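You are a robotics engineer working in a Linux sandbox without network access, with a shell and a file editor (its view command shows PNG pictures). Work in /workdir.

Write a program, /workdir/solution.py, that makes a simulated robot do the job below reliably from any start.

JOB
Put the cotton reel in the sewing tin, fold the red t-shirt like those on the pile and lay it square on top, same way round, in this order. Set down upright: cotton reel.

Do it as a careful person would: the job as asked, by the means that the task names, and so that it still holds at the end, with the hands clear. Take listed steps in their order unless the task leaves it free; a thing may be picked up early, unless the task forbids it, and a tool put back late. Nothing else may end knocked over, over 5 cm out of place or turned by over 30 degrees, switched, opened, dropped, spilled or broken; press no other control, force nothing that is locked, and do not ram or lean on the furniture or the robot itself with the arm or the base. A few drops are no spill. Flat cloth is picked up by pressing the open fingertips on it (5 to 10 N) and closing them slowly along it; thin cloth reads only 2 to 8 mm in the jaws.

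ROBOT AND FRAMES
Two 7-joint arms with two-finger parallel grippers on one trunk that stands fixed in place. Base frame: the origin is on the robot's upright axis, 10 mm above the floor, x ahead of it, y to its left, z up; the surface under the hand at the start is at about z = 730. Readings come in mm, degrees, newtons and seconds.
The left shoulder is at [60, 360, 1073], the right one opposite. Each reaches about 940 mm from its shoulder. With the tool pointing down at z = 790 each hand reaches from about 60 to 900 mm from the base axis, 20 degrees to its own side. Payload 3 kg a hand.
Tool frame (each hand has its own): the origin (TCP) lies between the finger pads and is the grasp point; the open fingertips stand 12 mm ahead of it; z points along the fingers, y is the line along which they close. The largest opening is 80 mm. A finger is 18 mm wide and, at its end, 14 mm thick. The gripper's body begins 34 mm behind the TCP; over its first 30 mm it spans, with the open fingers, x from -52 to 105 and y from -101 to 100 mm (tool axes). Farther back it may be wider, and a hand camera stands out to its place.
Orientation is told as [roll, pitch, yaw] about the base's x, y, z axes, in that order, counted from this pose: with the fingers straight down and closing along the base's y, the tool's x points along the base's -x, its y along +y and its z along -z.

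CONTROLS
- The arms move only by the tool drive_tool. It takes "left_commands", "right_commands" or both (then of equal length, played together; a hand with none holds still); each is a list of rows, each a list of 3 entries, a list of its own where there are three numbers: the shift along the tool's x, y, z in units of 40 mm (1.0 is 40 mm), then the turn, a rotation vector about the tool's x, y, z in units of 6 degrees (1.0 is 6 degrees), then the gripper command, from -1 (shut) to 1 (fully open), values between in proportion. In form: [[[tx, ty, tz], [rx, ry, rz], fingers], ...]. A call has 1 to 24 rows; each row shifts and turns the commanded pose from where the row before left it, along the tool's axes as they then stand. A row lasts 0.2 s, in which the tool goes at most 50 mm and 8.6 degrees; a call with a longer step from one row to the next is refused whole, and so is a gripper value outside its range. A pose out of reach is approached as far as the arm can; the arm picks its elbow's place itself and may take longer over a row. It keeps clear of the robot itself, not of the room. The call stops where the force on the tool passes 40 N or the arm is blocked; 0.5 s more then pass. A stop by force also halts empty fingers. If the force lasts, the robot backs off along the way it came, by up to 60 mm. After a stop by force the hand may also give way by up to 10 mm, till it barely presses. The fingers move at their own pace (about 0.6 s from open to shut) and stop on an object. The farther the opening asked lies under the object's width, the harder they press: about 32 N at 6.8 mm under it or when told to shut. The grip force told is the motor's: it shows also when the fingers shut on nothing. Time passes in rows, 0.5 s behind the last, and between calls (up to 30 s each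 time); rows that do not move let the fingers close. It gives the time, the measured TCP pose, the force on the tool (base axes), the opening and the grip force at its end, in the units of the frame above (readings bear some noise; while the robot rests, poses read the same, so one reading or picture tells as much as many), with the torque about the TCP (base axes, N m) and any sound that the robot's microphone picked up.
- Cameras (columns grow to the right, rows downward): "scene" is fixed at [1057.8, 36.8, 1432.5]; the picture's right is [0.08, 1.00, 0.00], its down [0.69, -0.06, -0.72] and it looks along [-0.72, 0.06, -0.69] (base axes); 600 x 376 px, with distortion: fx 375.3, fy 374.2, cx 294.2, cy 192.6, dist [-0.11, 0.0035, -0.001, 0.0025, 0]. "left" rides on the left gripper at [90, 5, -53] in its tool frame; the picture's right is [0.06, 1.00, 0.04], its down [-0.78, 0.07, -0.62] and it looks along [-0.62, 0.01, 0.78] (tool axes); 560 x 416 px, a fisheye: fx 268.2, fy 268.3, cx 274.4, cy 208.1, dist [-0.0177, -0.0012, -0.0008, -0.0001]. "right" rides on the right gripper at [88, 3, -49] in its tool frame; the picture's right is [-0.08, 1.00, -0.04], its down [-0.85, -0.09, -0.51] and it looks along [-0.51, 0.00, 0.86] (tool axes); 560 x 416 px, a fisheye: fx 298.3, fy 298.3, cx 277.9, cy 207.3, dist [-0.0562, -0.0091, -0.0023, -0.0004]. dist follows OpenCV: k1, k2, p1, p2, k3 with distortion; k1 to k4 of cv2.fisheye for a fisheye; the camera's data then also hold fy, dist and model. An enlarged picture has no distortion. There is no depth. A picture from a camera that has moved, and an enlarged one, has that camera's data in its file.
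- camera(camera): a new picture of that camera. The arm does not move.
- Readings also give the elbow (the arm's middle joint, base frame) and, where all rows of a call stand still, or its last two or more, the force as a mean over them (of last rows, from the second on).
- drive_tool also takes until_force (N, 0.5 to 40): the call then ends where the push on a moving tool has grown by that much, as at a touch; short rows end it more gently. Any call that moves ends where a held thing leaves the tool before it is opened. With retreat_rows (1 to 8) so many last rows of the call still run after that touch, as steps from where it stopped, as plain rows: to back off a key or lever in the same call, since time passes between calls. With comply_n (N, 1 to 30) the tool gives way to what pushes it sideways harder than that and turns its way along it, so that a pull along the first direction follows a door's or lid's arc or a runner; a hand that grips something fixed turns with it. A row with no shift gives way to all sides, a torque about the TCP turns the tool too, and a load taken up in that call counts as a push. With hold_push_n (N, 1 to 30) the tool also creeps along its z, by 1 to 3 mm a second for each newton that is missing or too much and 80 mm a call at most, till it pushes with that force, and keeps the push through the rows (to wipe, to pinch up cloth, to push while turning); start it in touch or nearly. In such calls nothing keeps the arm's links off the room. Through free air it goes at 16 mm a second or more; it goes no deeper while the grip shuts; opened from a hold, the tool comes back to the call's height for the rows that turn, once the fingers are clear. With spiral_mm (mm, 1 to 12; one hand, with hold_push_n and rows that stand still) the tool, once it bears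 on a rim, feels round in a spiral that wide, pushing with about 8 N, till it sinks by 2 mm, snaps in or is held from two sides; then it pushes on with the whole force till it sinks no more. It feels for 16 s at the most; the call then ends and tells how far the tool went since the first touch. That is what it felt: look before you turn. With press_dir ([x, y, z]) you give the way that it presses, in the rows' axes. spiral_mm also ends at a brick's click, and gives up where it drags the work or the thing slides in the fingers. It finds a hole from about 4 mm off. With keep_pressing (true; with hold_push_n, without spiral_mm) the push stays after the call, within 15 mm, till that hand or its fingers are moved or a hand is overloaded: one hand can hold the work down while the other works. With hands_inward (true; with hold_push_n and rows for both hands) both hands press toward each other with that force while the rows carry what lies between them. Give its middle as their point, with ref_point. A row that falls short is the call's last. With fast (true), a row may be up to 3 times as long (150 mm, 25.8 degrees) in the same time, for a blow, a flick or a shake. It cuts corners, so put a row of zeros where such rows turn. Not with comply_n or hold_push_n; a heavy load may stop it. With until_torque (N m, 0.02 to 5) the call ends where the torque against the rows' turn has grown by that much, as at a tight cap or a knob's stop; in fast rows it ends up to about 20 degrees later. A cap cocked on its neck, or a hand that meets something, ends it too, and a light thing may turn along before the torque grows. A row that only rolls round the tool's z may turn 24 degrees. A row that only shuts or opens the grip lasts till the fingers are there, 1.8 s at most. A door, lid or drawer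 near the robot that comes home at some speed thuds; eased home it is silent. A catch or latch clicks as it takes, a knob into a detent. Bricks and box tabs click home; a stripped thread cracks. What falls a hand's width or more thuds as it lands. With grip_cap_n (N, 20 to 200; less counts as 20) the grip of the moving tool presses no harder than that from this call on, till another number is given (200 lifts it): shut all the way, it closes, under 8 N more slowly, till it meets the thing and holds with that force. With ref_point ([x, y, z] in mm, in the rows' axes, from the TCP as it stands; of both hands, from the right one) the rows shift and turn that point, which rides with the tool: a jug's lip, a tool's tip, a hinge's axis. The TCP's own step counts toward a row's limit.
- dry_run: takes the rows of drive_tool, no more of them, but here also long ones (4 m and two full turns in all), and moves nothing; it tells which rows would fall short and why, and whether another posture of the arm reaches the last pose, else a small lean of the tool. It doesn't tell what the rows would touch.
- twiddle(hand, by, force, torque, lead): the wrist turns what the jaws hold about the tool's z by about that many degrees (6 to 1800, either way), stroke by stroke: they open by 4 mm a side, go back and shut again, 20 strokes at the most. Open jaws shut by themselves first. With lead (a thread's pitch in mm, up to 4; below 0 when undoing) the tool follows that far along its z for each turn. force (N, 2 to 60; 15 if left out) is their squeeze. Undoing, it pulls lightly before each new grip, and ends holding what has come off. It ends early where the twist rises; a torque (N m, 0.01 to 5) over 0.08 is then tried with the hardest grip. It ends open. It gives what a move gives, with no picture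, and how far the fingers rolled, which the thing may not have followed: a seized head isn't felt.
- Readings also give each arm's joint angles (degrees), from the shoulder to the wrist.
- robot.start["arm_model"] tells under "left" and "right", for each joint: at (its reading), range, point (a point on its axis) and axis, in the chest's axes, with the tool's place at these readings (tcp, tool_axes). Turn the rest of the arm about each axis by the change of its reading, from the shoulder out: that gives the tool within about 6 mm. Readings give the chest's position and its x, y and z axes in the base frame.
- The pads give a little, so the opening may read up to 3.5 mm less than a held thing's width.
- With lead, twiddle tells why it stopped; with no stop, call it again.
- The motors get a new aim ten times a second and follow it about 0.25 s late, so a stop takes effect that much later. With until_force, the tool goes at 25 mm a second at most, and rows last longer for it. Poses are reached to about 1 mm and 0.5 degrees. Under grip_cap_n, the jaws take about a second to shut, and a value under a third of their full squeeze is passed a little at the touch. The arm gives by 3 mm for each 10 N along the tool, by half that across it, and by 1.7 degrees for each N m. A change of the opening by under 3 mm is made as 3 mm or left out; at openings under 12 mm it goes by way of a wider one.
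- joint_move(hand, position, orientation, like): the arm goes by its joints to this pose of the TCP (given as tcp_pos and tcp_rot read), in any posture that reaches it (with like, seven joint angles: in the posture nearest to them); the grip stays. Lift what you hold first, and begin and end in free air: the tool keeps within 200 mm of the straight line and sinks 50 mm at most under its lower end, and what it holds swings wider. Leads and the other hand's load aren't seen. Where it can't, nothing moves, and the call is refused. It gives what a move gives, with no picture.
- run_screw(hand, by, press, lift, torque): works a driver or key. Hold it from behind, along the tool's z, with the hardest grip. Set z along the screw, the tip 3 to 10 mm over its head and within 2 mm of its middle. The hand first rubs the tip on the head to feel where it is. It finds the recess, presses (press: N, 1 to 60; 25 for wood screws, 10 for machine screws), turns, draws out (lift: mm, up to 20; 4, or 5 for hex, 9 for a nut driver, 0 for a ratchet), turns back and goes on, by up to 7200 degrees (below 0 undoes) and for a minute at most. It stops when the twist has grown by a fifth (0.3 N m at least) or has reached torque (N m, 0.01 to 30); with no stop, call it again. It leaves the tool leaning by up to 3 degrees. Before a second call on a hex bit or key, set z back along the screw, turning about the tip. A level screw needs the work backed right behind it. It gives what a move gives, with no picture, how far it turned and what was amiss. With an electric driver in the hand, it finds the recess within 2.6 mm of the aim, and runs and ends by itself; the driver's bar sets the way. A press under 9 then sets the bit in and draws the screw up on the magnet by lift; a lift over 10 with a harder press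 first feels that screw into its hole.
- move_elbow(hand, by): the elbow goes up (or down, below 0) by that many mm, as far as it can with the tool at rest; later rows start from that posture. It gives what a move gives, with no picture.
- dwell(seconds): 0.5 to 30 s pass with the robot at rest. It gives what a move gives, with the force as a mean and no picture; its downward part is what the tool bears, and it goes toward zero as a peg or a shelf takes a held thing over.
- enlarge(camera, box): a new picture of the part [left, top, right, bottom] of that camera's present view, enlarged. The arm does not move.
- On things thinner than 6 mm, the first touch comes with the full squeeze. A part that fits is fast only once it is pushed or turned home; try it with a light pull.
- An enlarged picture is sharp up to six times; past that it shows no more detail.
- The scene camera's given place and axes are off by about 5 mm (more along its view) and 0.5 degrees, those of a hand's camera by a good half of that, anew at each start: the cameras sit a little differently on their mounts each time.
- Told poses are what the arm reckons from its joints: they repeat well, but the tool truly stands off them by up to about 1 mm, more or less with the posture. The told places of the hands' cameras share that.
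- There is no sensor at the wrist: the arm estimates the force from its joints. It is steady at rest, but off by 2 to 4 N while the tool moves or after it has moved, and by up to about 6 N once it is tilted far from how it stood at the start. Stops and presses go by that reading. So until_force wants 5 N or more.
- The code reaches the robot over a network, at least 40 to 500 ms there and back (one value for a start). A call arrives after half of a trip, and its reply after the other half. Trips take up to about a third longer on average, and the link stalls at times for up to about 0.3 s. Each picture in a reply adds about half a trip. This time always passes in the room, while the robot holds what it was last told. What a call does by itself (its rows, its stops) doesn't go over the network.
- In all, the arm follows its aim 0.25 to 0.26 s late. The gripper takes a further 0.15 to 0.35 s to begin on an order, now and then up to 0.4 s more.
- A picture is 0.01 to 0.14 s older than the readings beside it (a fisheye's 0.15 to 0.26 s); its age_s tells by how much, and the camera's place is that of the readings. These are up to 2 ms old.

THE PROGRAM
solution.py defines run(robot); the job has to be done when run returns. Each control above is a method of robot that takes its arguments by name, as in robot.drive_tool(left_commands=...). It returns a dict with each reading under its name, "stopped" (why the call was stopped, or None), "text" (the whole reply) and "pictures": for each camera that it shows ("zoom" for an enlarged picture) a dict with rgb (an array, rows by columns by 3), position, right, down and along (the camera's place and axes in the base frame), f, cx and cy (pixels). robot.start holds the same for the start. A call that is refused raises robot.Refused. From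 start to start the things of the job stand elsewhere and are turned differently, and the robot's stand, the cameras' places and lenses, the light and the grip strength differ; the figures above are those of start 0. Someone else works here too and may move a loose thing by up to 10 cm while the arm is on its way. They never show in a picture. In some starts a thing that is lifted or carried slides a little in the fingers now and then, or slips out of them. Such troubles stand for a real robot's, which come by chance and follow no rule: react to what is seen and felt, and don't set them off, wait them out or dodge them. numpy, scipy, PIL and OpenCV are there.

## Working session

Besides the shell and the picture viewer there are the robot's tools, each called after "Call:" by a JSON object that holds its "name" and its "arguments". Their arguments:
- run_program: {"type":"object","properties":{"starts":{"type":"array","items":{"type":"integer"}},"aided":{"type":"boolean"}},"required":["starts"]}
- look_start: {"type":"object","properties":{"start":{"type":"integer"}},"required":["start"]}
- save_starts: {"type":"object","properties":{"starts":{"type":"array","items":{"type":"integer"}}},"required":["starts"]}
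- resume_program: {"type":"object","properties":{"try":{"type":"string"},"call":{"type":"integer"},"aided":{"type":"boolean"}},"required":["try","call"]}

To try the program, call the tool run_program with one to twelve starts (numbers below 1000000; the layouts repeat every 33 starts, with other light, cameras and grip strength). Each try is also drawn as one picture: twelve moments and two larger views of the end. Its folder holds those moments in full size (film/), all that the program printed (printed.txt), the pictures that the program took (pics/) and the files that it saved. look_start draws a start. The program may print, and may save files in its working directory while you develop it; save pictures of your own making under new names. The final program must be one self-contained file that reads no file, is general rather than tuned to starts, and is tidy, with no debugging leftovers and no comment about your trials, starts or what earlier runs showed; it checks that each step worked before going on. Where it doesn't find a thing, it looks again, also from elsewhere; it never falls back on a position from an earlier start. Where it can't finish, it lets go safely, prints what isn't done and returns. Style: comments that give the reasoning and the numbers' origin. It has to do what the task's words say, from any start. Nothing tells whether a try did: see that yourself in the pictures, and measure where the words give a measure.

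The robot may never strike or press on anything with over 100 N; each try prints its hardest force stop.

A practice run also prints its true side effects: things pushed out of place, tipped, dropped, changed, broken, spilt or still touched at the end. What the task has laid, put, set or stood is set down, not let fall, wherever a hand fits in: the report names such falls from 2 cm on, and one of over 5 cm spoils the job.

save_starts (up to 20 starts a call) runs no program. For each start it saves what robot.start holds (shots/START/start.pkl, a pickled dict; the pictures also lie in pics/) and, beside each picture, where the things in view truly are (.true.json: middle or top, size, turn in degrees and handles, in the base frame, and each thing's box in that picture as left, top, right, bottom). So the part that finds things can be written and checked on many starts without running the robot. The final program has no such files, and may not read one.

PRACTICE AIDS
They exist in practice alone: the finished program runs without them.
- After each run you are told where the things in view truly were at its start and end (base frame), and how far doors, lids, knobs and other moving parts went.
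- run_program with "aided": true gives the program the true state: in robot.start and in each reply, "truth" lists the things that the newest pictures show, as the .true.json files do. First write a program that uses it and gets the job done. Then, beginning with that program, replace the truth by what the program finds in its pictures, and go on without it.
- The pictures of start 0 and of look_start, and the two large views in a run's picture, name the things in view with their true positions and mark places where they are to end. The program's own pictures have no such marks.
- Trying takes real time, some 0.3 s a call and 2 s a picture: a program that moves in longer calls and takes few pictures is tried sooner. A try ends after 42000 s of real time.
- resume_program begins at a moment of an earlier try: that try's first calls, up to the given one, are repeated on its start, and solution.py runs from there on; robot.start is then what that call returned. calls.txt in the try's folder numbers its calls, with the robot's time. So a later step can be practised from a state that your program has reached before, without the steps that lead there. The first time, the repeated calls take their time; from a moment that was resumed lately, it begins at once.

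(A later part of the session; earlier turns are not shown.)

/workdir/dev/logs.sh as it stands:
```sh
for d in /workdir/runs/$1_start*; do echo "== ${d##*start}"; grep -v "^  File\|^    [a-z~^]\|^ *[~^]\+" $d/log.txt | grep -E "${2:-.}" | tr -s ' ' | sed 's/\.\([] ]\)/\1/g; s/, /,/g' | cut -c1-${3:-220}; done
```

```bash
cd /workdir; bash dev/logs.sh 027 | grep -v "see_shirt\|take_stock\|stow_reel\|close_on\|^P\|^real"
```

```text
== 0
#39-44 t88 slide [14 55 0]
 shut 3.5/5 2.1/32 lean 4 3
#64-71 t150 slide [ -0 -195 0]
 shut 2.9/7 2.9/7 lean 3 3
#86-91 t201 see_strip [635 110 735] h0.2 485x205
 own [[-225,-43,7],[-231,25,18],[150,-39,13],[140,54,5]] neck [243,-8,-3] cor [[236,86],[-239,89],[-234,-109],[242,-94]] top 36
#91-97 t216 slide [ 0 45 0]
#97-101 t226 see_strip [636 153 735] h-0.2 484x206
 own [[-225,-43,7],[-232,27,17],[151,-36,12],[140,55,3]] neck [243,-6,-3] cor [[236,88],[-238,92],[-236,-109],[242,-92]] top 28
 shut 3.9/8 3.6/9 lean 7 7
neck 70 406.4 399.3
#114-119 t265 see_packet [710 153 731] h179.9 250x213
 own [[-124,46,4],[-127,-27,1],[-11,40,13],[1,-52,5]] neck [-101,8,1] cor [[-125,-89],[119,-91],[113,113],[-128,98]] top 33
#119-125 t283 slide [-187 55 0] 189.4
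#125-129 t291 see_packet [518 226 731] h4.1 250x214
 own [[-120,27,3],[-120,-49,1],[-6,19,11],[6,-72,4]] neck [-97,-12,1] cor [[120,91],[-119,86],[-118,-111],[123,-112]] top 29
#129-134 t299 slide [-11 -66 0] 0.0
#134-138 t304 see_packet [509 161 731] h2.8 250x211
 own [[-121,30,3],[-122,-47,1],[-7,20,11],[5,-69,4]] neck [-97,-9,1] cor [[118,93],[-119,87],[-119,-109],[124,-108]] top 28
 shut 6.9/9 7.0/16 lean 13 13
#114-158 t352 lay_on_pile
 END own [[97,105,11],[75,-115,-33],[20,21,11],[20,-52,19]] neck [101,-9,1] cor [[-119,102],[-130,-97],[86,-111],[88,127]] top 33
== 1
 shut 3.4/4 2.7/6 lean 3 3
#55-62 t157 slide [ -0 -135 0]
 shut 3.1/4 3.1/4 lean 3 3
#77-82 t211 see_strip [556 124 750] h5.1 479x210
 own [[-239,-47,12],[-237,35,6],[140,-40,6],[137,43,5]] neck [237,-11,-3] cor [[225,101],[-244,94],[-242,-104],[229,-107]] top 17
#82-88 t229 slide [64 26 0]
#88-92 t241 see_strip [615 145 750] h5.5 483x208
 own [[-238,-41,12],[-236,37,7],[145,-41,5],[142,44,2]] neck [238,-9,-3] cor [[227,104],[-241,97],[-244,-96],[233,-105]] top 17
 shut 5.0/3 4.5/4 lean 7 7
neck 80 396.8 379.1
#105-110 t286 see_packet [664 153 746] h-172.5 237x216
 own [[-124,45,5],[-116,-38,6],[-19,39,8],[-17,-45,5]] neck [-113,12,1] cor [[-104,-102],[106,-109],[112,106],[-103,108]] top 41
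#110-116 t306 slide [-77 -66 0] 193.0
#116-120 t314 see_packet [590 88 746] h13.9 237x217
 own [[-126,42,4],[-117,-41,6],[-22,35,8],[-19,-49,4]] neck [-115,8,1] cor [[110,101],[-105,104],[-107,-106],[106,-112]] top 37
#120-125 t324 slide [-22 -33 0] 0.0
#125-129 t330 see_packet [573 59 746] h13.3 237x216
 own [[-126,43,4],[-116,-42,6],[-22,35,8],[-19,-48,4]] neck [-115,9,1] cor [[110,101],[-103,104],[-107,-106],[105,-112]] top 37
 shut 7.0/13 7.4/8 lean 10 10
#105-149 t386 lay_on_pile
 END own [[77,94,10],[72,-98,6],[24,31,20],[38,-38,15]] neck [108,0,6] cor [[106,104],[-119,105],[-127,-96],[89,-114]] top 42
== 12
#47-52 t115 slide [-23 115 0]
 shut 3.2/5 2.9/6 lean 9 3
 shut 2.9/7 2.0/2 lean 3 3
 shut 2.9/6 lean 5
#91-96 t227 see_strip [576 153 737] h3.1 484x201
 own [[-227,-25,12],[-228,19,10],[148,-60,14],[137,56,8]] neck [241,7,-3] cor [[238,103],[-239,91],[-237,-80],[227,-97]] top 17
#96-102 t245 slide [ 17 -33 0]
#102-106 t256 see_strip [592 122 737] h2.6 486x202
 own [[-225,-27,13],[-229,21,11],[152,-61,10],[139,55,7]] neck [242,8,-3] cor [[238,103],[-237,95],[-237,-82],[230,-97]] top 17
 shut 4.0/9 4.0/8 lean 7 7
neck 40 438.4 428.2
#119-123 t300 see_packet [690 133 733] h-174.5 249x211
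 own [[-131,48,8],[-128,-19,4],[-16,59,9],[-2,-59,9]] neck [-104,-9,1] cor [[-102,-104],[107,-108],[105,95],[-128,87]] top 42
#123-129 t319 slide [-77 11 0] 172.0
#129-133 t327 see_packet [612 135 733] h-8.7 247x210
 own [[-127,58,7],[-121,-7,5],[-12,68,9],[2,-48,8]] neck [-100,1,1] cor [[-124,97],[-99,-94],[112,-98],[110,102]] top 40
#133-138 t336 slide [-11 -33 0] 0.0
#138-142 t342 see_packet [603 104 733] h-9.0 249x210
 own [[-127,58,7],[-122,-7,3],[-12,67,9],[2,-49,8]] neck [-99,0,1] cor [[-123,98],[-98,-95],[113,-99],[109,101]] top 35
 shut 8.3/20 7.6/19 lean 10 10
#119-162 t395 lay_on_pile
 END own [[81,80,-2],[80,-45,-6],[-3,59,-7],[-15,-45,0]] neck [76,1,-8] cor [[-146,98],[-148,-97],[67,-100],[78,104]] top 16
== 13
 shut 3.3/4 3.3/5 lean 3 3
#56-63 t153 slide [ 86 -204 0]
 shut 3.6/5 2.1/23 lean 3 3
#79-84 t207 see_strip [570 167 753] h12.0 479x200
 own [[-238,-43,11],[-238,41,12],[159,-27,22],[143,48,0]] neck [240,-2,-3] cor [[234,93],[-240,99],[-237,-105],[239,-87]] top 43
#84-90 t225 slide [ 78 133 0]
#90-94 t236 see_strip [647 296 753] h11.7 477x200
 own [[-238,-40,11],[-237,42,11],[155,-29,25],[144,49,0]] neck [240,1,-3] cor [[234,95],[-239,100],[-239,-102],[239,-85]] top 33
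 shut 4.2/8 4.5/7 lean 7 7
neck 230 240.9 221.9
#108-112 t288 see_packet [542 293 749] h-164.8 234x212
 own [[-123,75,22],[-118,-10,4],[-35,20,24],[-14,-58,3]] neck [-112,-12,1] cor [[-103,-106],[113,-102],[108,101],[-109,123]] top 40
#112-118 t305 slide [-66 -33 0] 182.1
#118-122 t313 see_packet [476 260 749] h11.9 233x214
 own [[-125,75,15],[-116,-11,4],[-34,18,24],[-11,-57,3]] neck [-111,-12,0] cor [[111,98],[-109,122],[-102,-107],[114,-103]] top 36
#122-127 t323 slide [-11 -55 0] 0.0
#127-131 t328 see_packet [467 208 749] h11.3 233x213
 own [[-124,76,14],[-118,-11,3],[-35,18,20],[-11,-57,3]] neck [-112,-12,0] cor [[110,97],[-108,122],[-103,-107],[113,-103]] top 33
 shut 7.2/14 7.2/21 lean 10 10
#108-151 t378 lay_on_pile
 END own [[81,90,2],[78,-52,8],[24,15,7],[2,-50,24]] neck [92,-2,2] cor [[-132,101],[-139,-89],[86,-97],[68,129]] top 32
== 2
 shut 2.8/15 2.8/10 lean 4 3
#55-61 t137 slide [ -0 -175 0]
 shut 3.0/6 0.0/2 lean 3 3
 shut 3.0/5 lean 3
#83-88 t206 see_strip [548 81 739] h12.2 483x219
 own [[-239,-56,9],[-237,42,13],[137,-37,8],[134,40,8]] neck [239,-9,-3] cor [[231,97],[-243,103],[-238,-115],[226,-113]] top 20
#88-94 t221 slide [39 52 0]
#94-98 t231 see_strip [585 131 739] h11.9 481x219
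 own [[-239,-54,9],[-236,43,13],[140,-36,6],[136,41,5]] neck [238,-9,-3] cor [[226,102],[-241,102],[-241,-113],[227,-113]] top 18
 shut 5.0/4 6.0/11 lean 7 7
neck 40 433.0 426.0
#111-116 t276 see_packet [684 157 735] h-167.2 246x221
 own [[-125,60,7],[-123,-45,2],[0,39,9],[3,-41,5]] neck [-98,12,1] cor [[-119,-87],[119,-105],[122,112],[-119,103]] top 41
#116-122 t294 slide [-132 -44 0] 192.4
#122-126 t302 see_packet [555 119 735] h20.8 244x222
 own [[-130,51,5],[-124,-46,3],[-7,31,8],[-3,-48,5]] neck [-103,4,1] cor [[116,103],[-127,98],[-123,-92],[114,-113]] top 40
#126-131 t310 slide [-22 -44 0] 0.0
#131-135 t314 see_packet [535 79 735] h20.3 244x221
 own [[-132,51,5],[-126,-47,3],[-8,30,9],[-4,-49,5]] neck [-105,3,1] cor [[116,102],[-129,99],[-126,-94],[113,-113]] top 32
 shut 6.5/12 4.0/21 lean 10 10
#111-155 t360 lay_on_pile
 END own [[98,101,14],[79,-111,-27],[27,16,5],[13,-41,9]] neck [104,16,4] cor [[88,128],[-131,100],[-113,-109],[91,-116]] top 31
== 25
 shut 2.7/8 2.7/4 lean 14 3
 shut 2.9/14 1.3/2 lean 3 14
 shut 2.5/11 lean 14
#74-79 t186 see_strip [587 189 750] h3.4 481x199
 own [[-234,-30,12],[-228,21,11],[158,-41,14],[115,46,24]] neck [240,-19,-3] cor [[235,86],[-238,88],[-246,-90],[238,-96]] top 34
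#79-85 t203 slide [ 27 -53 0]
#85-89 t214 see_strip [611 136 750] h3.5 484x201
 own [[-233,-34,11],[-227,24,10],[157,-44,11],[116,46,18]] neck [242,-18,-3] cor [[236,87],[-236,91],[-245,-93],[240,-95]] top 24
 #95 STOP stopped in row 9 (left hand): the force on the tool passed its limit at 43 N (the readings are from after the 
FAIL Trouble('the arm was stopped in row 9 (left hand): the force on the tool passed its limit at 43 N (the readings are from after the stop); the commanded pose is now the measured one') ['fold_in_half:906','pinch:775',
== 34
 shut 2.9/15 2.9/4 lean 3 3
#55-62 t160 slide [ -0 -125 0]
 shut 2.9/9 2.9/5 lean 3 3
#78-83 t220 see_strip [559 112 750] h-0.9 480x207
 own [[-230,-45,18],[-239,41,14],[152,-39,11],[140,48,0]] neck [237,-7,-3] cor [[-240,98],[-234,-109],[230,-101],[233,88]] top 28
#83-89 t238 slide [55 14 0]
#89-93 t249 see_strip [610 124 750] h-1.3 479x207
 own [[-231,-39,18],[-236,41,14],[155,-37,5],[142,50,0]] neck [237,-6,-3] cor [[-240,99],[-240,-102],[231,-101],[234,88]] top 28
 shut 4.0/11 3.8/12 lean 7 7
neck 30 445.7 430.1
#106-111 t296 see_packet [720 122 746] h179.9 242x208
 own [[-127,40,1],[-124,-37,4],[-17,38,7],[-5,-51,4]] neck [-101,8,1] cor [[115,-101],[113,103],[-127,91],[-119,-82]] top 35
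#111-117 t318 slide [-154 -22 0] 201.4
#117-121 t327 see_packet [568 105 746] h16.1 239x208
 own [[-128,37,1],[-123,-42,6],[-20,32,8],[-5,-56,4]] neck [-101,3,1] cor [[109,96],[-129,87],[-119,-89],[113,-105]] top 32
#121-126 t338 slide [-22 -44 0] 0.0
#126-130 t343 see_packet [550 66 746] h13.6 238x206
 own [[-127,39,1],[-123,-41,6],[-19,32,8],[-6,-56,4]] neck [-101,5,1] cor [[109,95],[-127,90],[-119,-88],[113,-102]] top 32
 shut 8.2/21 7.3/23 lean 13 13
#106-147 t390 lay_on_pile
 END own [[76,54,6],[82,-60,9],[-3,33,14],[-13,-43,16]] neck [74,10,7] cor [[73,106],[-151,91],[-145,-97],[71,-102]] top 34
== 35
 shut 3.0/8 2.6/8 lean 4 3
#55-61 t135 slide [ -0 -195 0]
 shut 2.8/9 1.7/12 lean 3 3
#76-82 t188 see_strip [544 71 739] h12.3 482x213
 own [[-238,-47,16],[-234,43,15],[139,-45,6],[136,46,3]] neck [236,-26,-3] cor [[228,90],[-241,100],[-242,-116],[232,-111]] top 19
#82-88 t203 slide [27 53 0]
#88-92 t213 see_strip [570 121 739] h12.0 482x214
 own [[-239,-44,16],[-232,43,15],[140,-43,5],[136,50,2]] neck [239,-22,-3] cor [[228,94],[-239,100],[-244,-113],[235,-107]] top 17
 shut 3.1/35 3.4/35 lean 7 7
neck 20 455.3 444.9
#103-107 t248 see_packet [683 148 735] h-167.1 242x225
 own [[-121,58,5],[-119,-46,1],[-5,41,8],[-2,-52,5]] neck [-102,20,1] cor [[-119,-87],[117,-98],[117,105],[-113,106]] top 38
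#107-113 t265 slide [-132 -44 0] 191.9
#113-117 t273 see_packet [551 120 735] h21.2 241x225
 own [[-128,42,4],[-124,-60,1],[-14,26,8],[-8,-67,4]] neck [-109,4,1] cor [[103,95],[-122,96],[-122,-108],[110,-114]] top 37
#117-122 t282 slide [0 0 0] -20.9
#122-126 t286 see_packet [550 118 735] h6.0 240x223
 own [[-127,42,4],[-122,-61,1],[-11,26,9],[-6,-67,4]] neck [-108,4,1] cor [[-120,95],[-119,-108],[112,-112],[105,95]] top 37
 shut 7.4/26 8.0/21 lean 13 13
 #141 left h : row 4 (row 4: the arm would meet the other arm; short by 5.0 mm and 4.0 degrees) [-72.7,-41.6,129.2,104.4,44.0,54.9,-41.5]
#103-145 t330 lay_on_pile
 END own [[79,60,6],[66,-67,10],[-17,31,9],[-5,-59,14]] neck [82,3,5] cor [[68,114],[-141,103],[-153,-103],[61,-117]] top 32
```

```bash
cd /workdir && wc -l src/*.py && cat src/c_job.py
```

```text
  279 src/a_base.py
  205 src/b_vision.py
  492 src/c_job.py
  976 total
# ---------------------------------------------------------------- the job

REEL_HEIGHT = 48    # usual for a reel, and about that of the tin; the true one is triangulated
PILE_HEIGHT = 60    # three shirts; the true one is found by touch


@dataclass(frozen=True)
class Pinch:
    """A grip on the edge that faces `out`, `inset` from the corner toward `aside`. One
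    finger stands `bite` inside that edge, the other sweeps in from beside the cloth."""
    corner: np.ndarray
    out: np.ndarray
    aside: np.ndarray
    inset: float
    bite: float
    yaw: float
    tilt: float = 3.0       # lowers the outer fingertip by the cloth's thickness, onto the table
    apart: float = 0.0      # keeps the wrists of hands side by side from each other

    def pose(self, hand):
        opening = self.bite + 16
        point = self.corner - self.inset * self.aside + (opening / 2 - self.bite) * self.out
        upright = Pose(point + (TIP + self.tilt) * UP, self.yaw, opening, -self.tilt * self.out - self.apart * self.aside)
        # A lean along the edge adds reach and leaves both fingertips down.
        outward = self.aside * np.sign(self.aside @ (point - shoulder(hand)))
        leaning = [upright.but(lean=upright.lean + lean * outward) for lean in range(0, 1 if self.apart else 15, 2)]
        return next((pose for pose in leaning if stretch(hand, pose) < LONGEST - 20), leaning[-1])


class Job:
    def __init__(self, robot):
        self.hands = Hands(robot)
        self.table = TABLE_GUESS
        self.red = {}           # for each camera, the redness that parts cloth from wood
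        self.tin = self.pile = None
        self.shirt = None       # frame at the middle of the hem
        self.scale = 1.0
        self.near_edge = None   # the table reaches at least this near to the robot

    # -- getting about

    def travel(self, hand, pose):
        """Up, across and down. To or from the table the way is low, to pass under the other
        arm, but a few cm over the pile, the tallest thing there."""
        ends = self.hands.pose[hand], pose
        level = max(self.table + 105, min(end.point[2] for end in ends))
        route = [end.but(point=at_height(end.point, level) + max(0, level - end.point[2]) * direction(90 * SIDE[hand]))
                 for end in ends]
        if level < self.table + 170:
            route = [way.but(lean=np.zeros(3)) for way in route]    # a leaning hand's camera hangs lower
        route = [route[0].toward(route[1], share) for share in np.linspace(0, 1, 4)] + [pose]
        self.hands.go(hand, *[within_reach(hand, way) for way in route])

    def park(self, hand):
        """Out of the other arm's way and of its camera's."""
        side = SIDE[hand]
        self.travel(hand, Pose(np.array([600, 470 * side, self.table + 150]), -90 * side))
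        self.hands.untwist(hand)

    def look(self, hand, point, height, radius, yaw=None):
        self.travel(hand, viewing_pose(point, height, -90 * SIDE[hand] if yaw is None else yaw))
        return self.glance(hand, point, radius)

    def glance(self, hand, point, radius):
        return View(self.hands.picture(hand), point, radius, max(1.0, radius / 250))

    def cloth(self, view):
        """The shirt in a view: the largest red patch that is neither the pile nor in the tin."""
        mask = view.redness > self.red[view.picture["hand"]]
        if self.pile:
            rim = self.pile_rim()
            mask &= ~view.covered_by(np.concatenate([rim, rim + (self.table - rim[0, 2]) * UP]))
        blobs = view.blobs(mask, 1500)
        if not blobs:
            raise Trouble("the t-shirt is not to be seen")
        return blobs[0]

    def survey(self, point, height=540):
        if self.hands.pose["left"].point[2] < self.table + 100:
            self.hands.shift(["left"], 80 * UP)     # lets the right hand out from under that arm
        self.park("right")
        view = self.look("left", at_height(point, self.table + 4), height, 0.85 * height)
        return view, self.cloth(view)

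    def pile_rim(self):
        """The lower shirts of a pile stand out from the top one by up to 15."""
        return Box(self.pile.origin, self.pile.heading, self.pile.length + 30, self.pile.width + 30).rim()

    def obstacles(self):
        """Points along the upper edges of the pile and the tin."""
        return np.concatenate([self.pile_rim(), circle(at_height(self.tin.middle, self.table + 60),
                                                       self.tin.diameter / 2 + 4)])

    def clear(self, pose, shifts):
        """For each shift of a pose near the table: are the gripper's body and its camera clear?"""
        x, y, z = np.moveaxis((self.obstacles() - (pose.point + shifts)[:, None]) @ pose.axes(), -1, 0)
        body = (np.abs(x) < 52) & (np.abs(y) < 108)
        camera = (x > 0) & (x < 130) & (np.abs(y) < 45)
        return ~((body | camera) & (z < -28)).any(axis=1)

    def workable(self, hand, pose, shifts):
        reach = stretch(hand, pose, shifts)
        # Nearer to the other shoulder than this, the wrist meets that arm.
        apart = np.linalg.norm((pose.point + shifts - shoulder(hand) * (1, -1, 1))[:, :2], axis=1) > 240
        return (reach > SHORTEST) & (reach < LONGEST - 6) & apart & self.clear(pose, shifts)

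    def least_shift(self, poses, pushing, cloth, aim=0.0, back=340, room=None):
        """No slide if all poses are workable. Else the one nearest to `aim` that makes them so, leaves
        `room` between the cloth and the other things and goes at most `back` toward the table's edge."""
        hull, obstacles = cv2.convexHull(cloth[:, :2].astype(np.float32)), self.obstacles()

        def gap(shift):
            return -max(cv2.pointPolygonTest(hull, point[:2] - shift[:2], True) for point in obstacles)

        none = np.zeros(3)
        room = room or min(gap(none), 20)
        if gap(none) >= room and all(self.workable(hand, pose, none[None]) for hand, pose in poses.items()):
            return none
        grid = Frame(none, 0).at(*np.mgrid[-340:161:10, -380:201:10])
        shifts = grid.reshape(-1, 3)
        fine = np.all([self.workable(hand, pose, shifts) for hand, pose in poses.items()]
                      + [self.clear(pose, shifts) for pose in pushing.values()], axis=0)
        # The cloth follows only roughly, so the slide aims well inside what would do.
        shifts = grid[(ndimage.distance_transform_edt(fine.reshape(grid.shape[:2])) > 1.5) & (grid[..., 0] >= -back)]
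        x, y, _ = (shifts - aim).T
        for shift in shifts[np.argsort(np.hypot(2 * x, y))]:
            if gap(shift) >= room:
                return shift
        raise Trouble("there is no room to work on the t-shirt")

    # -- finding the things

    def find_shirt(self):
        """Looks from above where the left hand starts, then from other places."""
        start = self.hands.pose["left"].point
        for x, y in [(560, start[1] - 60), (680, 200), (500, 420), (500, 80)]:
            view = self.look("left", np.array([x, y, self.table + 3]), 560, 560)
            self.red["left"] = red_threshold(view)
            if self.red["left"] is None:
                continue
            blob = self.cloth(view)
            guesses = [Frame(view.middle(blob) - 250 * direction(heading), heading) for heading in range(-180, 180, 45)]
            frame, scale, share = max((fit_outline(view, blob, shirt_outline(1), guess, True) for guess in guesses),
                                      key=lambda fit: fit[2])
            if share > 0.6:
                self.shirt, self.scale = Frame(at_height(frame.origin, self.table), wrap(frame.heading)), scale
                return
        raise Trouble("no spread t-shirt was found")

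    def search(self, find, name, height, likely):
        """Looks for a thing with the right hand's camera, first where it is likely to be."""
        for x, y in [likely[:2], (450, -100), (700, -150), (650, -400), (420, -350), (450, 120)]:
            found = find(self.look("right", np.array([x, y, self.table + height]), 430, 420))
            if found:
                return found
        raise Trouble(f"the {name} was not found")

    def pile_in(self, view):
        if not self.red.get("right"):
            self.red["right"] = red_threshold(view)
        if not self.red["right"]:
            return None
        for blob in view.blobs(view.redness > self.red["right"], 25000, 90000):
            box = fit_folded(view, blob, self.red["right"], self.shirt.heading)
            if abs(self.shirt.local(box.origin)[1]) > 300 or self.pile:
                return box
        return None

    def flange_in(self, view):
        view.seen &= ~view.covered_by(self.pile.rim())      # its print is pale too
        return find_flange(view)

    def take_stock(self):
        self.park("right")
        self.find_shirt()
        self.table = self.hands.feel("left", Pose(self.shirt.at(200, 0, 50), -90), 70) - 2.5    # less two layers
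        self.find_shirt()
        if abs(self.shirt.heading) > 45:
            raise Trouble("the t-shirt's hem is not toward the robot")
        self.park("left")

        rough = self.search(self.pile_in, "pile", PILE_HEIGHT - 10, self.shirt.at(80, -460))
        touch = within_reach("right", Pose(rough.at(40, 30, 60), 90, 20))
        self.travel("right", touch.moved(50 * UP))
        self.pile = Box(at_height(rough.origin, self.hands.feel("right", touch, 90)), rough.heading, 0, 0)
        self.measure_pile()

        self.tin = self.search(find_tin, "sewing tin", REEL_HEIGHT, self.pile.at(280, 40))
        self.near_edge = self.shirt.at(*shirt_outline(self.scale).T)[:, 0].min()

    def measure_pile(self):
        """From straight above, the top shirt hides the lower ones; its edge is 10 under its top."""
        for _ in range(3):
            box = self.pile_in(self.look("right", self.pile.at(0, 0, -10), 320, 260))
            if not box:
                raise Trouble("the pile was not found again")
            box.origin = box.at(0, 0, 10)
            centred = np.linalg.norm(box.origin - self.pile.origin) < 30
            self.pile = box
            if centred:
                return

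    # -- the reel

    def sight_reel(self, top, yaw):
        """Top of the reel, where the lines of sight from two heights over it cross."""
        lines = []
        for height in (130, 50):
            self.hands.go("right", Pose(top + height * UP, yaw))
            view = self.glance("right", top, 170)
            flange = self.flange_in(view)
            if not flange:
                return None
            lines.append((view.eye, flange.middle - view.eye))
            top = flange.middle
        (first, first_ray), (second, second_ray) = lines
        share = np.linalg.lstsq(np.stack([first_ray, -second_ray], axis=1), second - first, rcond=None)[0]
        crossing = second + share[1] * second_ray
        agree = np.linalg.norm(first + share[0] * first_ray - crossing) < 5 and abs(crossing[2] - top[2]) < 15
        return crossing if agree else None

    def stow_reel(self):
        likely = self.shirt.at(40, -240)
        for _ in range(5):
            likely = self.search(self.flange_in, "cotton reel", REEL_HEIGHT, likely).middle
            if np.linalg.norm(likely - self.tin.middle) < self.tin.diameter / 2 - 10:
                return
            # Jaws along the pile's side keep the gripper's long body off it.
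            yaw = self.pile.heading + 90 + round(-self.pile.heading / 180) * 180
            self.travel("right", Pose(likely + 130 * UP, yaw))
            top = self.sight_reel(likely, yaw)
            if top is None:
                continue
            self.hands.go("right", Pose(top + 30 * UP, yaw), Pose(top - 10 * UP, yaw), step=20)
            self.hands.grip(["right"], 0)
            try:
                if self.hands.width("right") > 15:
                    self.carry_reel()
                    likely = self.tin.middle
            except Slipped:
                likely = self.hands.pose["right"].point
            self.hands.grip(["right"], 50)
            self.hands.shift(["right"], 90 * UP)
        raise Trouble("the cotton reel could not be stood in the tin")

    def carry_reel(self):
        held = self.hands.pose["right"]
        for _ in range(3):
            over = within_reach("right", held.but(point=at_height(self.tin.middle, held.point[2] + 110)))
            self.hands.go("right", self.hands.pose["right"].but(point=at_height(self.hands.pose["right"].point, over.point[2])), over, carrying=True)
            tin = find_tin(self.glance("right", self.tin.middle, 220)) or self.tin
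            there = np.linalg.norm(tin.middle - self.tin.middle) < 25
            self.tin = tin
            if there:
                break
        down = over.but(point=at_height(self.tin.middle, held.point[2]))
        self.hands.go("right", down.moved(80 * UP), down.moved(25 * UP), step=25, carrying=True)
        self.hands.go("right", down.moved(-12 * UP), step=2.5, until_force=5, carrying=True)

    # -- handling cloth

    def slide(self, pushing, shift, turn=0.0):
        """Cloth clings to the fingertips and to itself better than to the table, so all
        its layers follow open fingertips that press on it."""
        pushing = {hand: within_reach(hand, within_reach(hand, pose.moved(shift)).moved(-shift))
                   for hand, pose in pushing.items()}
        for hand, pose in pushing.items():
            self.travel(hand, pose.moved(45 * UP))
        self.hands.move({hand: [pose.moved(12 * UP)] for hand, pose in pushing.items()}, step=20)
        self.hands.play({hand: [self.hands.pose[hand]] * 6 for hand in pushing}, hold_push_n=PRESS)
        ends = {hand: self.hands.pose[hand].moved(shift) for hand in pushing}
        self.hands.move({hand: [end, end.but(yaw=end.yaw + turn)] for hand, end in ends.items()},
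                        step=15, hold_push_n=PRESS)
        self.hands.shift(pushing, 55 * UP)

    def slide_shirt(self, pushing, shift):
        self.slide(pushing, shift * (1 + 15 / np.linalg.norm(shift)))   # it stretches before it follows
        self.shirt = Frame(self.shirt.origin + shift, self.shirt.heading)

    def pinch(self, pinches):
        """Takes hold with both hands, aiming by a close look, and tries again where one is empty."""
        for _ in range(3):
            aimed = {}
            for hand, pinch in pinches.items():
                self.travel(hand, pinch.pose(hand).moved(45 * UP))
                view = self.glance(hand, pinch.corner + 4 * UP, 110)
                corner = find_corner(view.points[self.cloth(view)], pinch.corner, pinch.out, pinch.aside)
                if corner is None:
                    raise Trouble("the t-shirt's edge is not where it was seen")
                aimed[hand] = replace(pinch, corner=corner)
            self.close_on({hand: pinch.pose(hand) for hand, pinch in aimed.items()},
                          {hand: -pinch.out / 2 for hand, pinch in aimed.items()})
            pinches = {hand: replace(pinch, bite=pinch.bite + 6) for hand, pinch in aimed.items()
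                       if self.hands.width(hand) < 1.2}
            if not pinches:
                return
            self.hands.grip(pinches, 35)
        raise Trouble("the cloth could not be pinched up")

    def close_on(self, poses, drift):
        """Presses the fingertips down and shuts them slowly. For each mm of closing the hand
        goes by `drift`, a row later since the fingers lag; half a mm keeps one finger in place."""
        self.hands.move({hand: [pose.moved(30 * UP), pose.moved(5 * UP)] for hand, pose in poses.items()}, step=20)
        rows = int(max(pose.opening for pose in poses.values()) / 5.5)
        paths = {}
        for hand, pose in poses.items():
            # Orders under 3 mm are left out, so the last 12 are shut in one.
            openings = [pose.opening] * 5 + list(np.linspace(pose.opening, 12, rows)) + [0] * 3
            paths[hand] = [self.hands.pose[hand].moved(drift[hand] * (pose.opening - max(before, 3))).but(opening=now)
                           for before, now in zip(openings, openings[1:])]
        self.hands.play(paths, hold_push_n=PRESS)
        # Shut while pressing, the fingers may stop short of their full squeeze. The pleat
        # stays between them while they are eased a little and shut anew.
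        note("  shut", *["%.1f/%.0f" % (self.hands.width(h), self.hands.squeeze(h)) for h in poses], "lean", *[round(np.linalg.norm(p.lean)) for p in poses.values()])
        weak = [hand for hand in poses if self.hands.squeeze(hand) < 14]
        self.hands.grip(weak, 7)
        self.hands.grip(weak, 0)

    def let_go(self, onward, opening=40):
        """Opens, then goes on a little, so that the trailing fingers brush the edge flat."""
        self.hands.grip(SIDE, opening)
        self.hands.shift(SIDE, 25 * onward + 4 * UP, 30 * onward + 40 * UP, step=20)

    # -- folding

    def side_pinches(self, side):
        """Left hand at the cuff, right hand at the hem's corner, cameras away from the robot."""
        shirt = self.shirt
        low, top, hem = (shirt.at(a * self.scale, side * c * self.scale) for a, c in (CUFF_LOW, CUFF_TOP, HEM_CORNER))
        cuff = heading_of(top - low)
        return {"left": Pinch(top, direction(cuff + 90 * side), direction(cuff), 35, 18, cuff - 180),
                "right": Pinch(hem, side * shirt.left, -shirt.ahead, 18, 18, shirt.heading + 180)}

    def fold_arc(self, hand, pose, side):
        """Takes a pinched edge over to its mirror image in the fold line. The arc lies between
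        a half circle, which would drag the shirt, and a triangle, which would let the flap sag."""
        a, c = self.shirt.local(pose.point)
        line = side * (self.pile.width / 2 + FOLD_ROOM)
        twist = 2 * wrap(self.shirt.heading - pose.yaw, 180)
        arc = []
        for share in np.linspace(0, 1, 15)[1:]:
            across = (np.cos(np.pi * share) + 1 - 2 * share) / 2
            rise = 0.85 * (np.sin(np.pi * share) + 1 - abs(1 - 2 * share)) / 2
            point = self.shirt.at(a, line + (c - line) * across, TIP + 3 + abs(c - line) * rise + 14 * share)
            lean = (1 - share) * pose.lean + 25 * share * side * self.shirt.left
            arc.append(within_reach(hand, Pose(point, pose.yaw + twist * share, 0, lean)))
        return arc

    def see_shirt(self, open_sides):
        """Finds the shirt anew by the sides that still lie open."""
        view, blob = self.survey(self.shirt.at(250, 45 * sum(open_sides)))
        outline = shirt_outline(self.scale)
        outline = outline[np.isin(np.sign(outline[:, 1]), open_sides) | (np.abs(outline[:, 1]) < 70)]
        frame, _, share = fit_outline(view, blob, outline, self.shirt)
        if share < 0.4:
            raise Trouble("the t-shirt has lost its shape")
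        self.shirt = frame
        return view.points[blob]

    def both_ends(self):
        return {"left": Pose(self.shirt.at(370, -15, TIP + 6), self.shirt.heading - 180, 50),
                "right": Pose(self.shirt.at(55, -5, TIP + 4), self.shirt.heading + 180, 30)}

    def bring_side_in_reach(self, side, open_sides):
        for _ in range(4):
            cloth = self.see_shirt(open_sides)
            pinches = self.side_pinches(side)
            poses = {hand: pinch.pose(hand) for hand, pinch in pinches.items()}
            # Cloth can be pulled but not pushed: the hands press near the side that leads.
            shirt = self.shirt
            pushing = self.both_ends() if side > 0 else {"left": Pose(shirt.at(230, 150, TIP + 3), shirt.heading - 90)}
            # The right hand will have to get to the shoulder later, so that is the way to go.
            aim = (side > 0) * min(0, 60 - shirt.at(SHOULDER, -90)[1]) * direction(90)
            shift = self.least_shift(poses, pushing, cloth, aim, pinches["right"].corner[0] - self.near_edge + 15)
            if not shift.any():
                return
            self.slide_shirt(pushing, shift)
        raise Trouble("the t-shirt could not be slid into reach")

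    def fold_side(self, side, open_sides):
        self.bring_side_in_reach(side, open_sides)
        self.pinch(self.side_pinches(side))
        self.hands.move({hand: self.fold_arc(hand, self.hands.pose[hand], side) for hand in SIDE}, carrying=True)
        self.let_go(-side * self.shirt.left)

    def fold_sides(self):
        self.fold_side(-1, (1, -1))
        self.fold_side(1, (1,))

    def end_pinches(self, box, end, cloth, bite, tilt):
        """Hands side by side, cameras outward, at the corners of a box's far (1) or near (-1) end."""
        pinches = {}
        for hand, side in SIDE.items():
            corner = at_height(box.at(end * box.length / 2, side * box.width / 2), self.table)
            if cloth is not None:
                corner = find_corner(cloth, corner, end * box.ahead, side * box.left)
            if corner is None:
                raise Trouble("the t-shirt's corners are not where they should be")
            pinches[hand] = Pinch(corner, end * box.ahead, side * box.left, 17, bite, box.heading - 90 * side, tilt, 4)
        return pinches

    def see_strip(self):
        view, blob = self.survey(self.shirt.at(250, 0), 450)
        strip = fit_box(view, blob, self.shirt.heading)
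        if strip.width > self.pile.width + 60:
            raise Trouble("the t-shirt's sides did not stay folded")
        self.shirt = Frame(at_height(strip.at(-strip.length / 2, 0), self.table), strip.heading)
        return strip, view.points[blob]

    def bring_hem_in_reach(self):
        for _ in range(4):
            strip, cloth = self.see_strip()
            pinches = self.end_pinches(strip, -1, cloth, 22, 6)
            shift = self.least_shift({hand: pinch.pose(hand) for hand, pinch in pinches.items()}, self.both_ends(), cloth,
                                     back=0)
            if not shift.any():
                return pinches
            self.slide_shirt(self.both_ends(), shift)
        raise Trouble("the t-shirt could not be slid into reach")

    def fold_in_half(self):
        self.pinch(self.bring_hem_in_reach())
        held = self.between_hands(self.shirt.heading)
        landing = SHOULDER * self.scale - 44
        back = 0
        while max(stretch(hand, self.abreast(hand, held, (landing - back + 15, 45, 25), 8)) for hand in SIDE) > LONGEST:
            back += 10
        landing -= back
        self.carry(held, [(0, 35, 0), (-back, 45, 0), (40 - back, 110, 0), (120 - back, 170, 0), (220 - back, 200, 8)])
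        view = self.glance("left", held.at(landing, 0, 3), 220)
        a, c = held.local(view.points[self.cloth(view)])
        neck = np.percentile(a[np.abs(c) < 80], 99.8)
        note("neck", back, landing + 22 + 20, neck)
        landing = neck - 20 - 22 + P.get("over", 8)
        self.carry(held, [(landing - 115, 170, 15), (landing - 45, 110, 22), (landing - 12, 62, 25), (landing + 4, 42, 25)])
        self.let_go(held.ahead)
        self.packet = Frame(held.at(landing - 90, 0), held.heading + 180)

    def between_hands(self, heading):
        return Frame(at_height(np.mean([pose.point for pose in self.hands.pose.values()], axis=0), self.table), heading)

    def abreast(self, hand, frame, station, apart):
        """A hand's pose at a station (a, z, lean ahead), as far from the other hand as it is now."""
        half = np.linalg.norm(self.hands.pose["left"].point - self.hands.pose["right"].point) / 2
        (a, z, lean), side = station, SIDE[hand]
        return Pose(frame.at(a, side * half, z), frame.heading - side * 90, 0,
                    lean * frame.ahead - side * apart * frame.left)

    def carry(self, frame, stations, apart=8, step=22):
        self.hands.move({hand: [within_reach(hand, self.abreast(hand, frame, station, apart), frame.ahead)
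                                for station in stations] for hand in SIDE}, step=step, carrying=True)

    def see_packet(self):
        """The folded shirt, still face down, with its crease ahead."""
        view, blob = self.survey(self.packet.origin, 380)
        self.packet = fit_box(view, blob, wrap(self.packet.heading))
        self.packet.origin[2] = self.table
        return view.points[blob]

    def turn_packet(self):
        for _ in range(4):
            cloth = self.see_packet()
            packet = self.packet
            # The lay-down can make up for some 25 degrees.
            turn = wrap(self.pile.heading - 10 - packet.heading)
            if abs(turn) < 18:
                turn = 0
            goal = Box(packet.origin, wrap(packet.heading + turn), packet.length, packet.width)
            pinches = self.end_pinches(goal, 1, None if turn else cloth, P.get("bite", 26), P.get("tilt", 9))
            swept = circle(packet.origin, np.hypot(packet.length, packet.width) / 2) if turn else goal.rim()
            shift = self.least_shift({hand: pinch.pose(hand) for hand, pinch in pinches.items()}, {}, swept, room=25 if turn else None)
            if not turn and not shift.any():
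                return pinches
            turn *= 1.13
            self.slide({"left": Pose(packet.at(0, 0, TIP + 10), -75 - turn / 2)}, shift * 1.1, turn)
            self.packet = Frame(packet.origin + shift, goal.heading)
        raise Trouble("the folded t-shirt could not be turned")

    def lay_on_pile(self):
        self.pinch(self.turn_packet())
        self.carry(self.between_hands(self.packet.heading), [(-10, 70, 0), (-55, 170, 0), (-130, 250, 0), (-150, 335, 0)])
        pile = self.pile
        self.carry(pile, [(0, 275, 0), (140, 275, 0)])
        snap(self, pile.at(140, 0, 130), 300)
        self.carry(pile, [(140, 205, 0), (90, 190, -5), (20, 140, -12), (-45, 85, -20), (-75, 55, -22), (-100, 42, -22)])
        self.let_go(-pile.ahead)
        self.hands.shift(SIDE, 40 * UP)
        self.park("left")
        self.look("right", pile.origin, 300, 260)


FOLD_ROOM = 9
```

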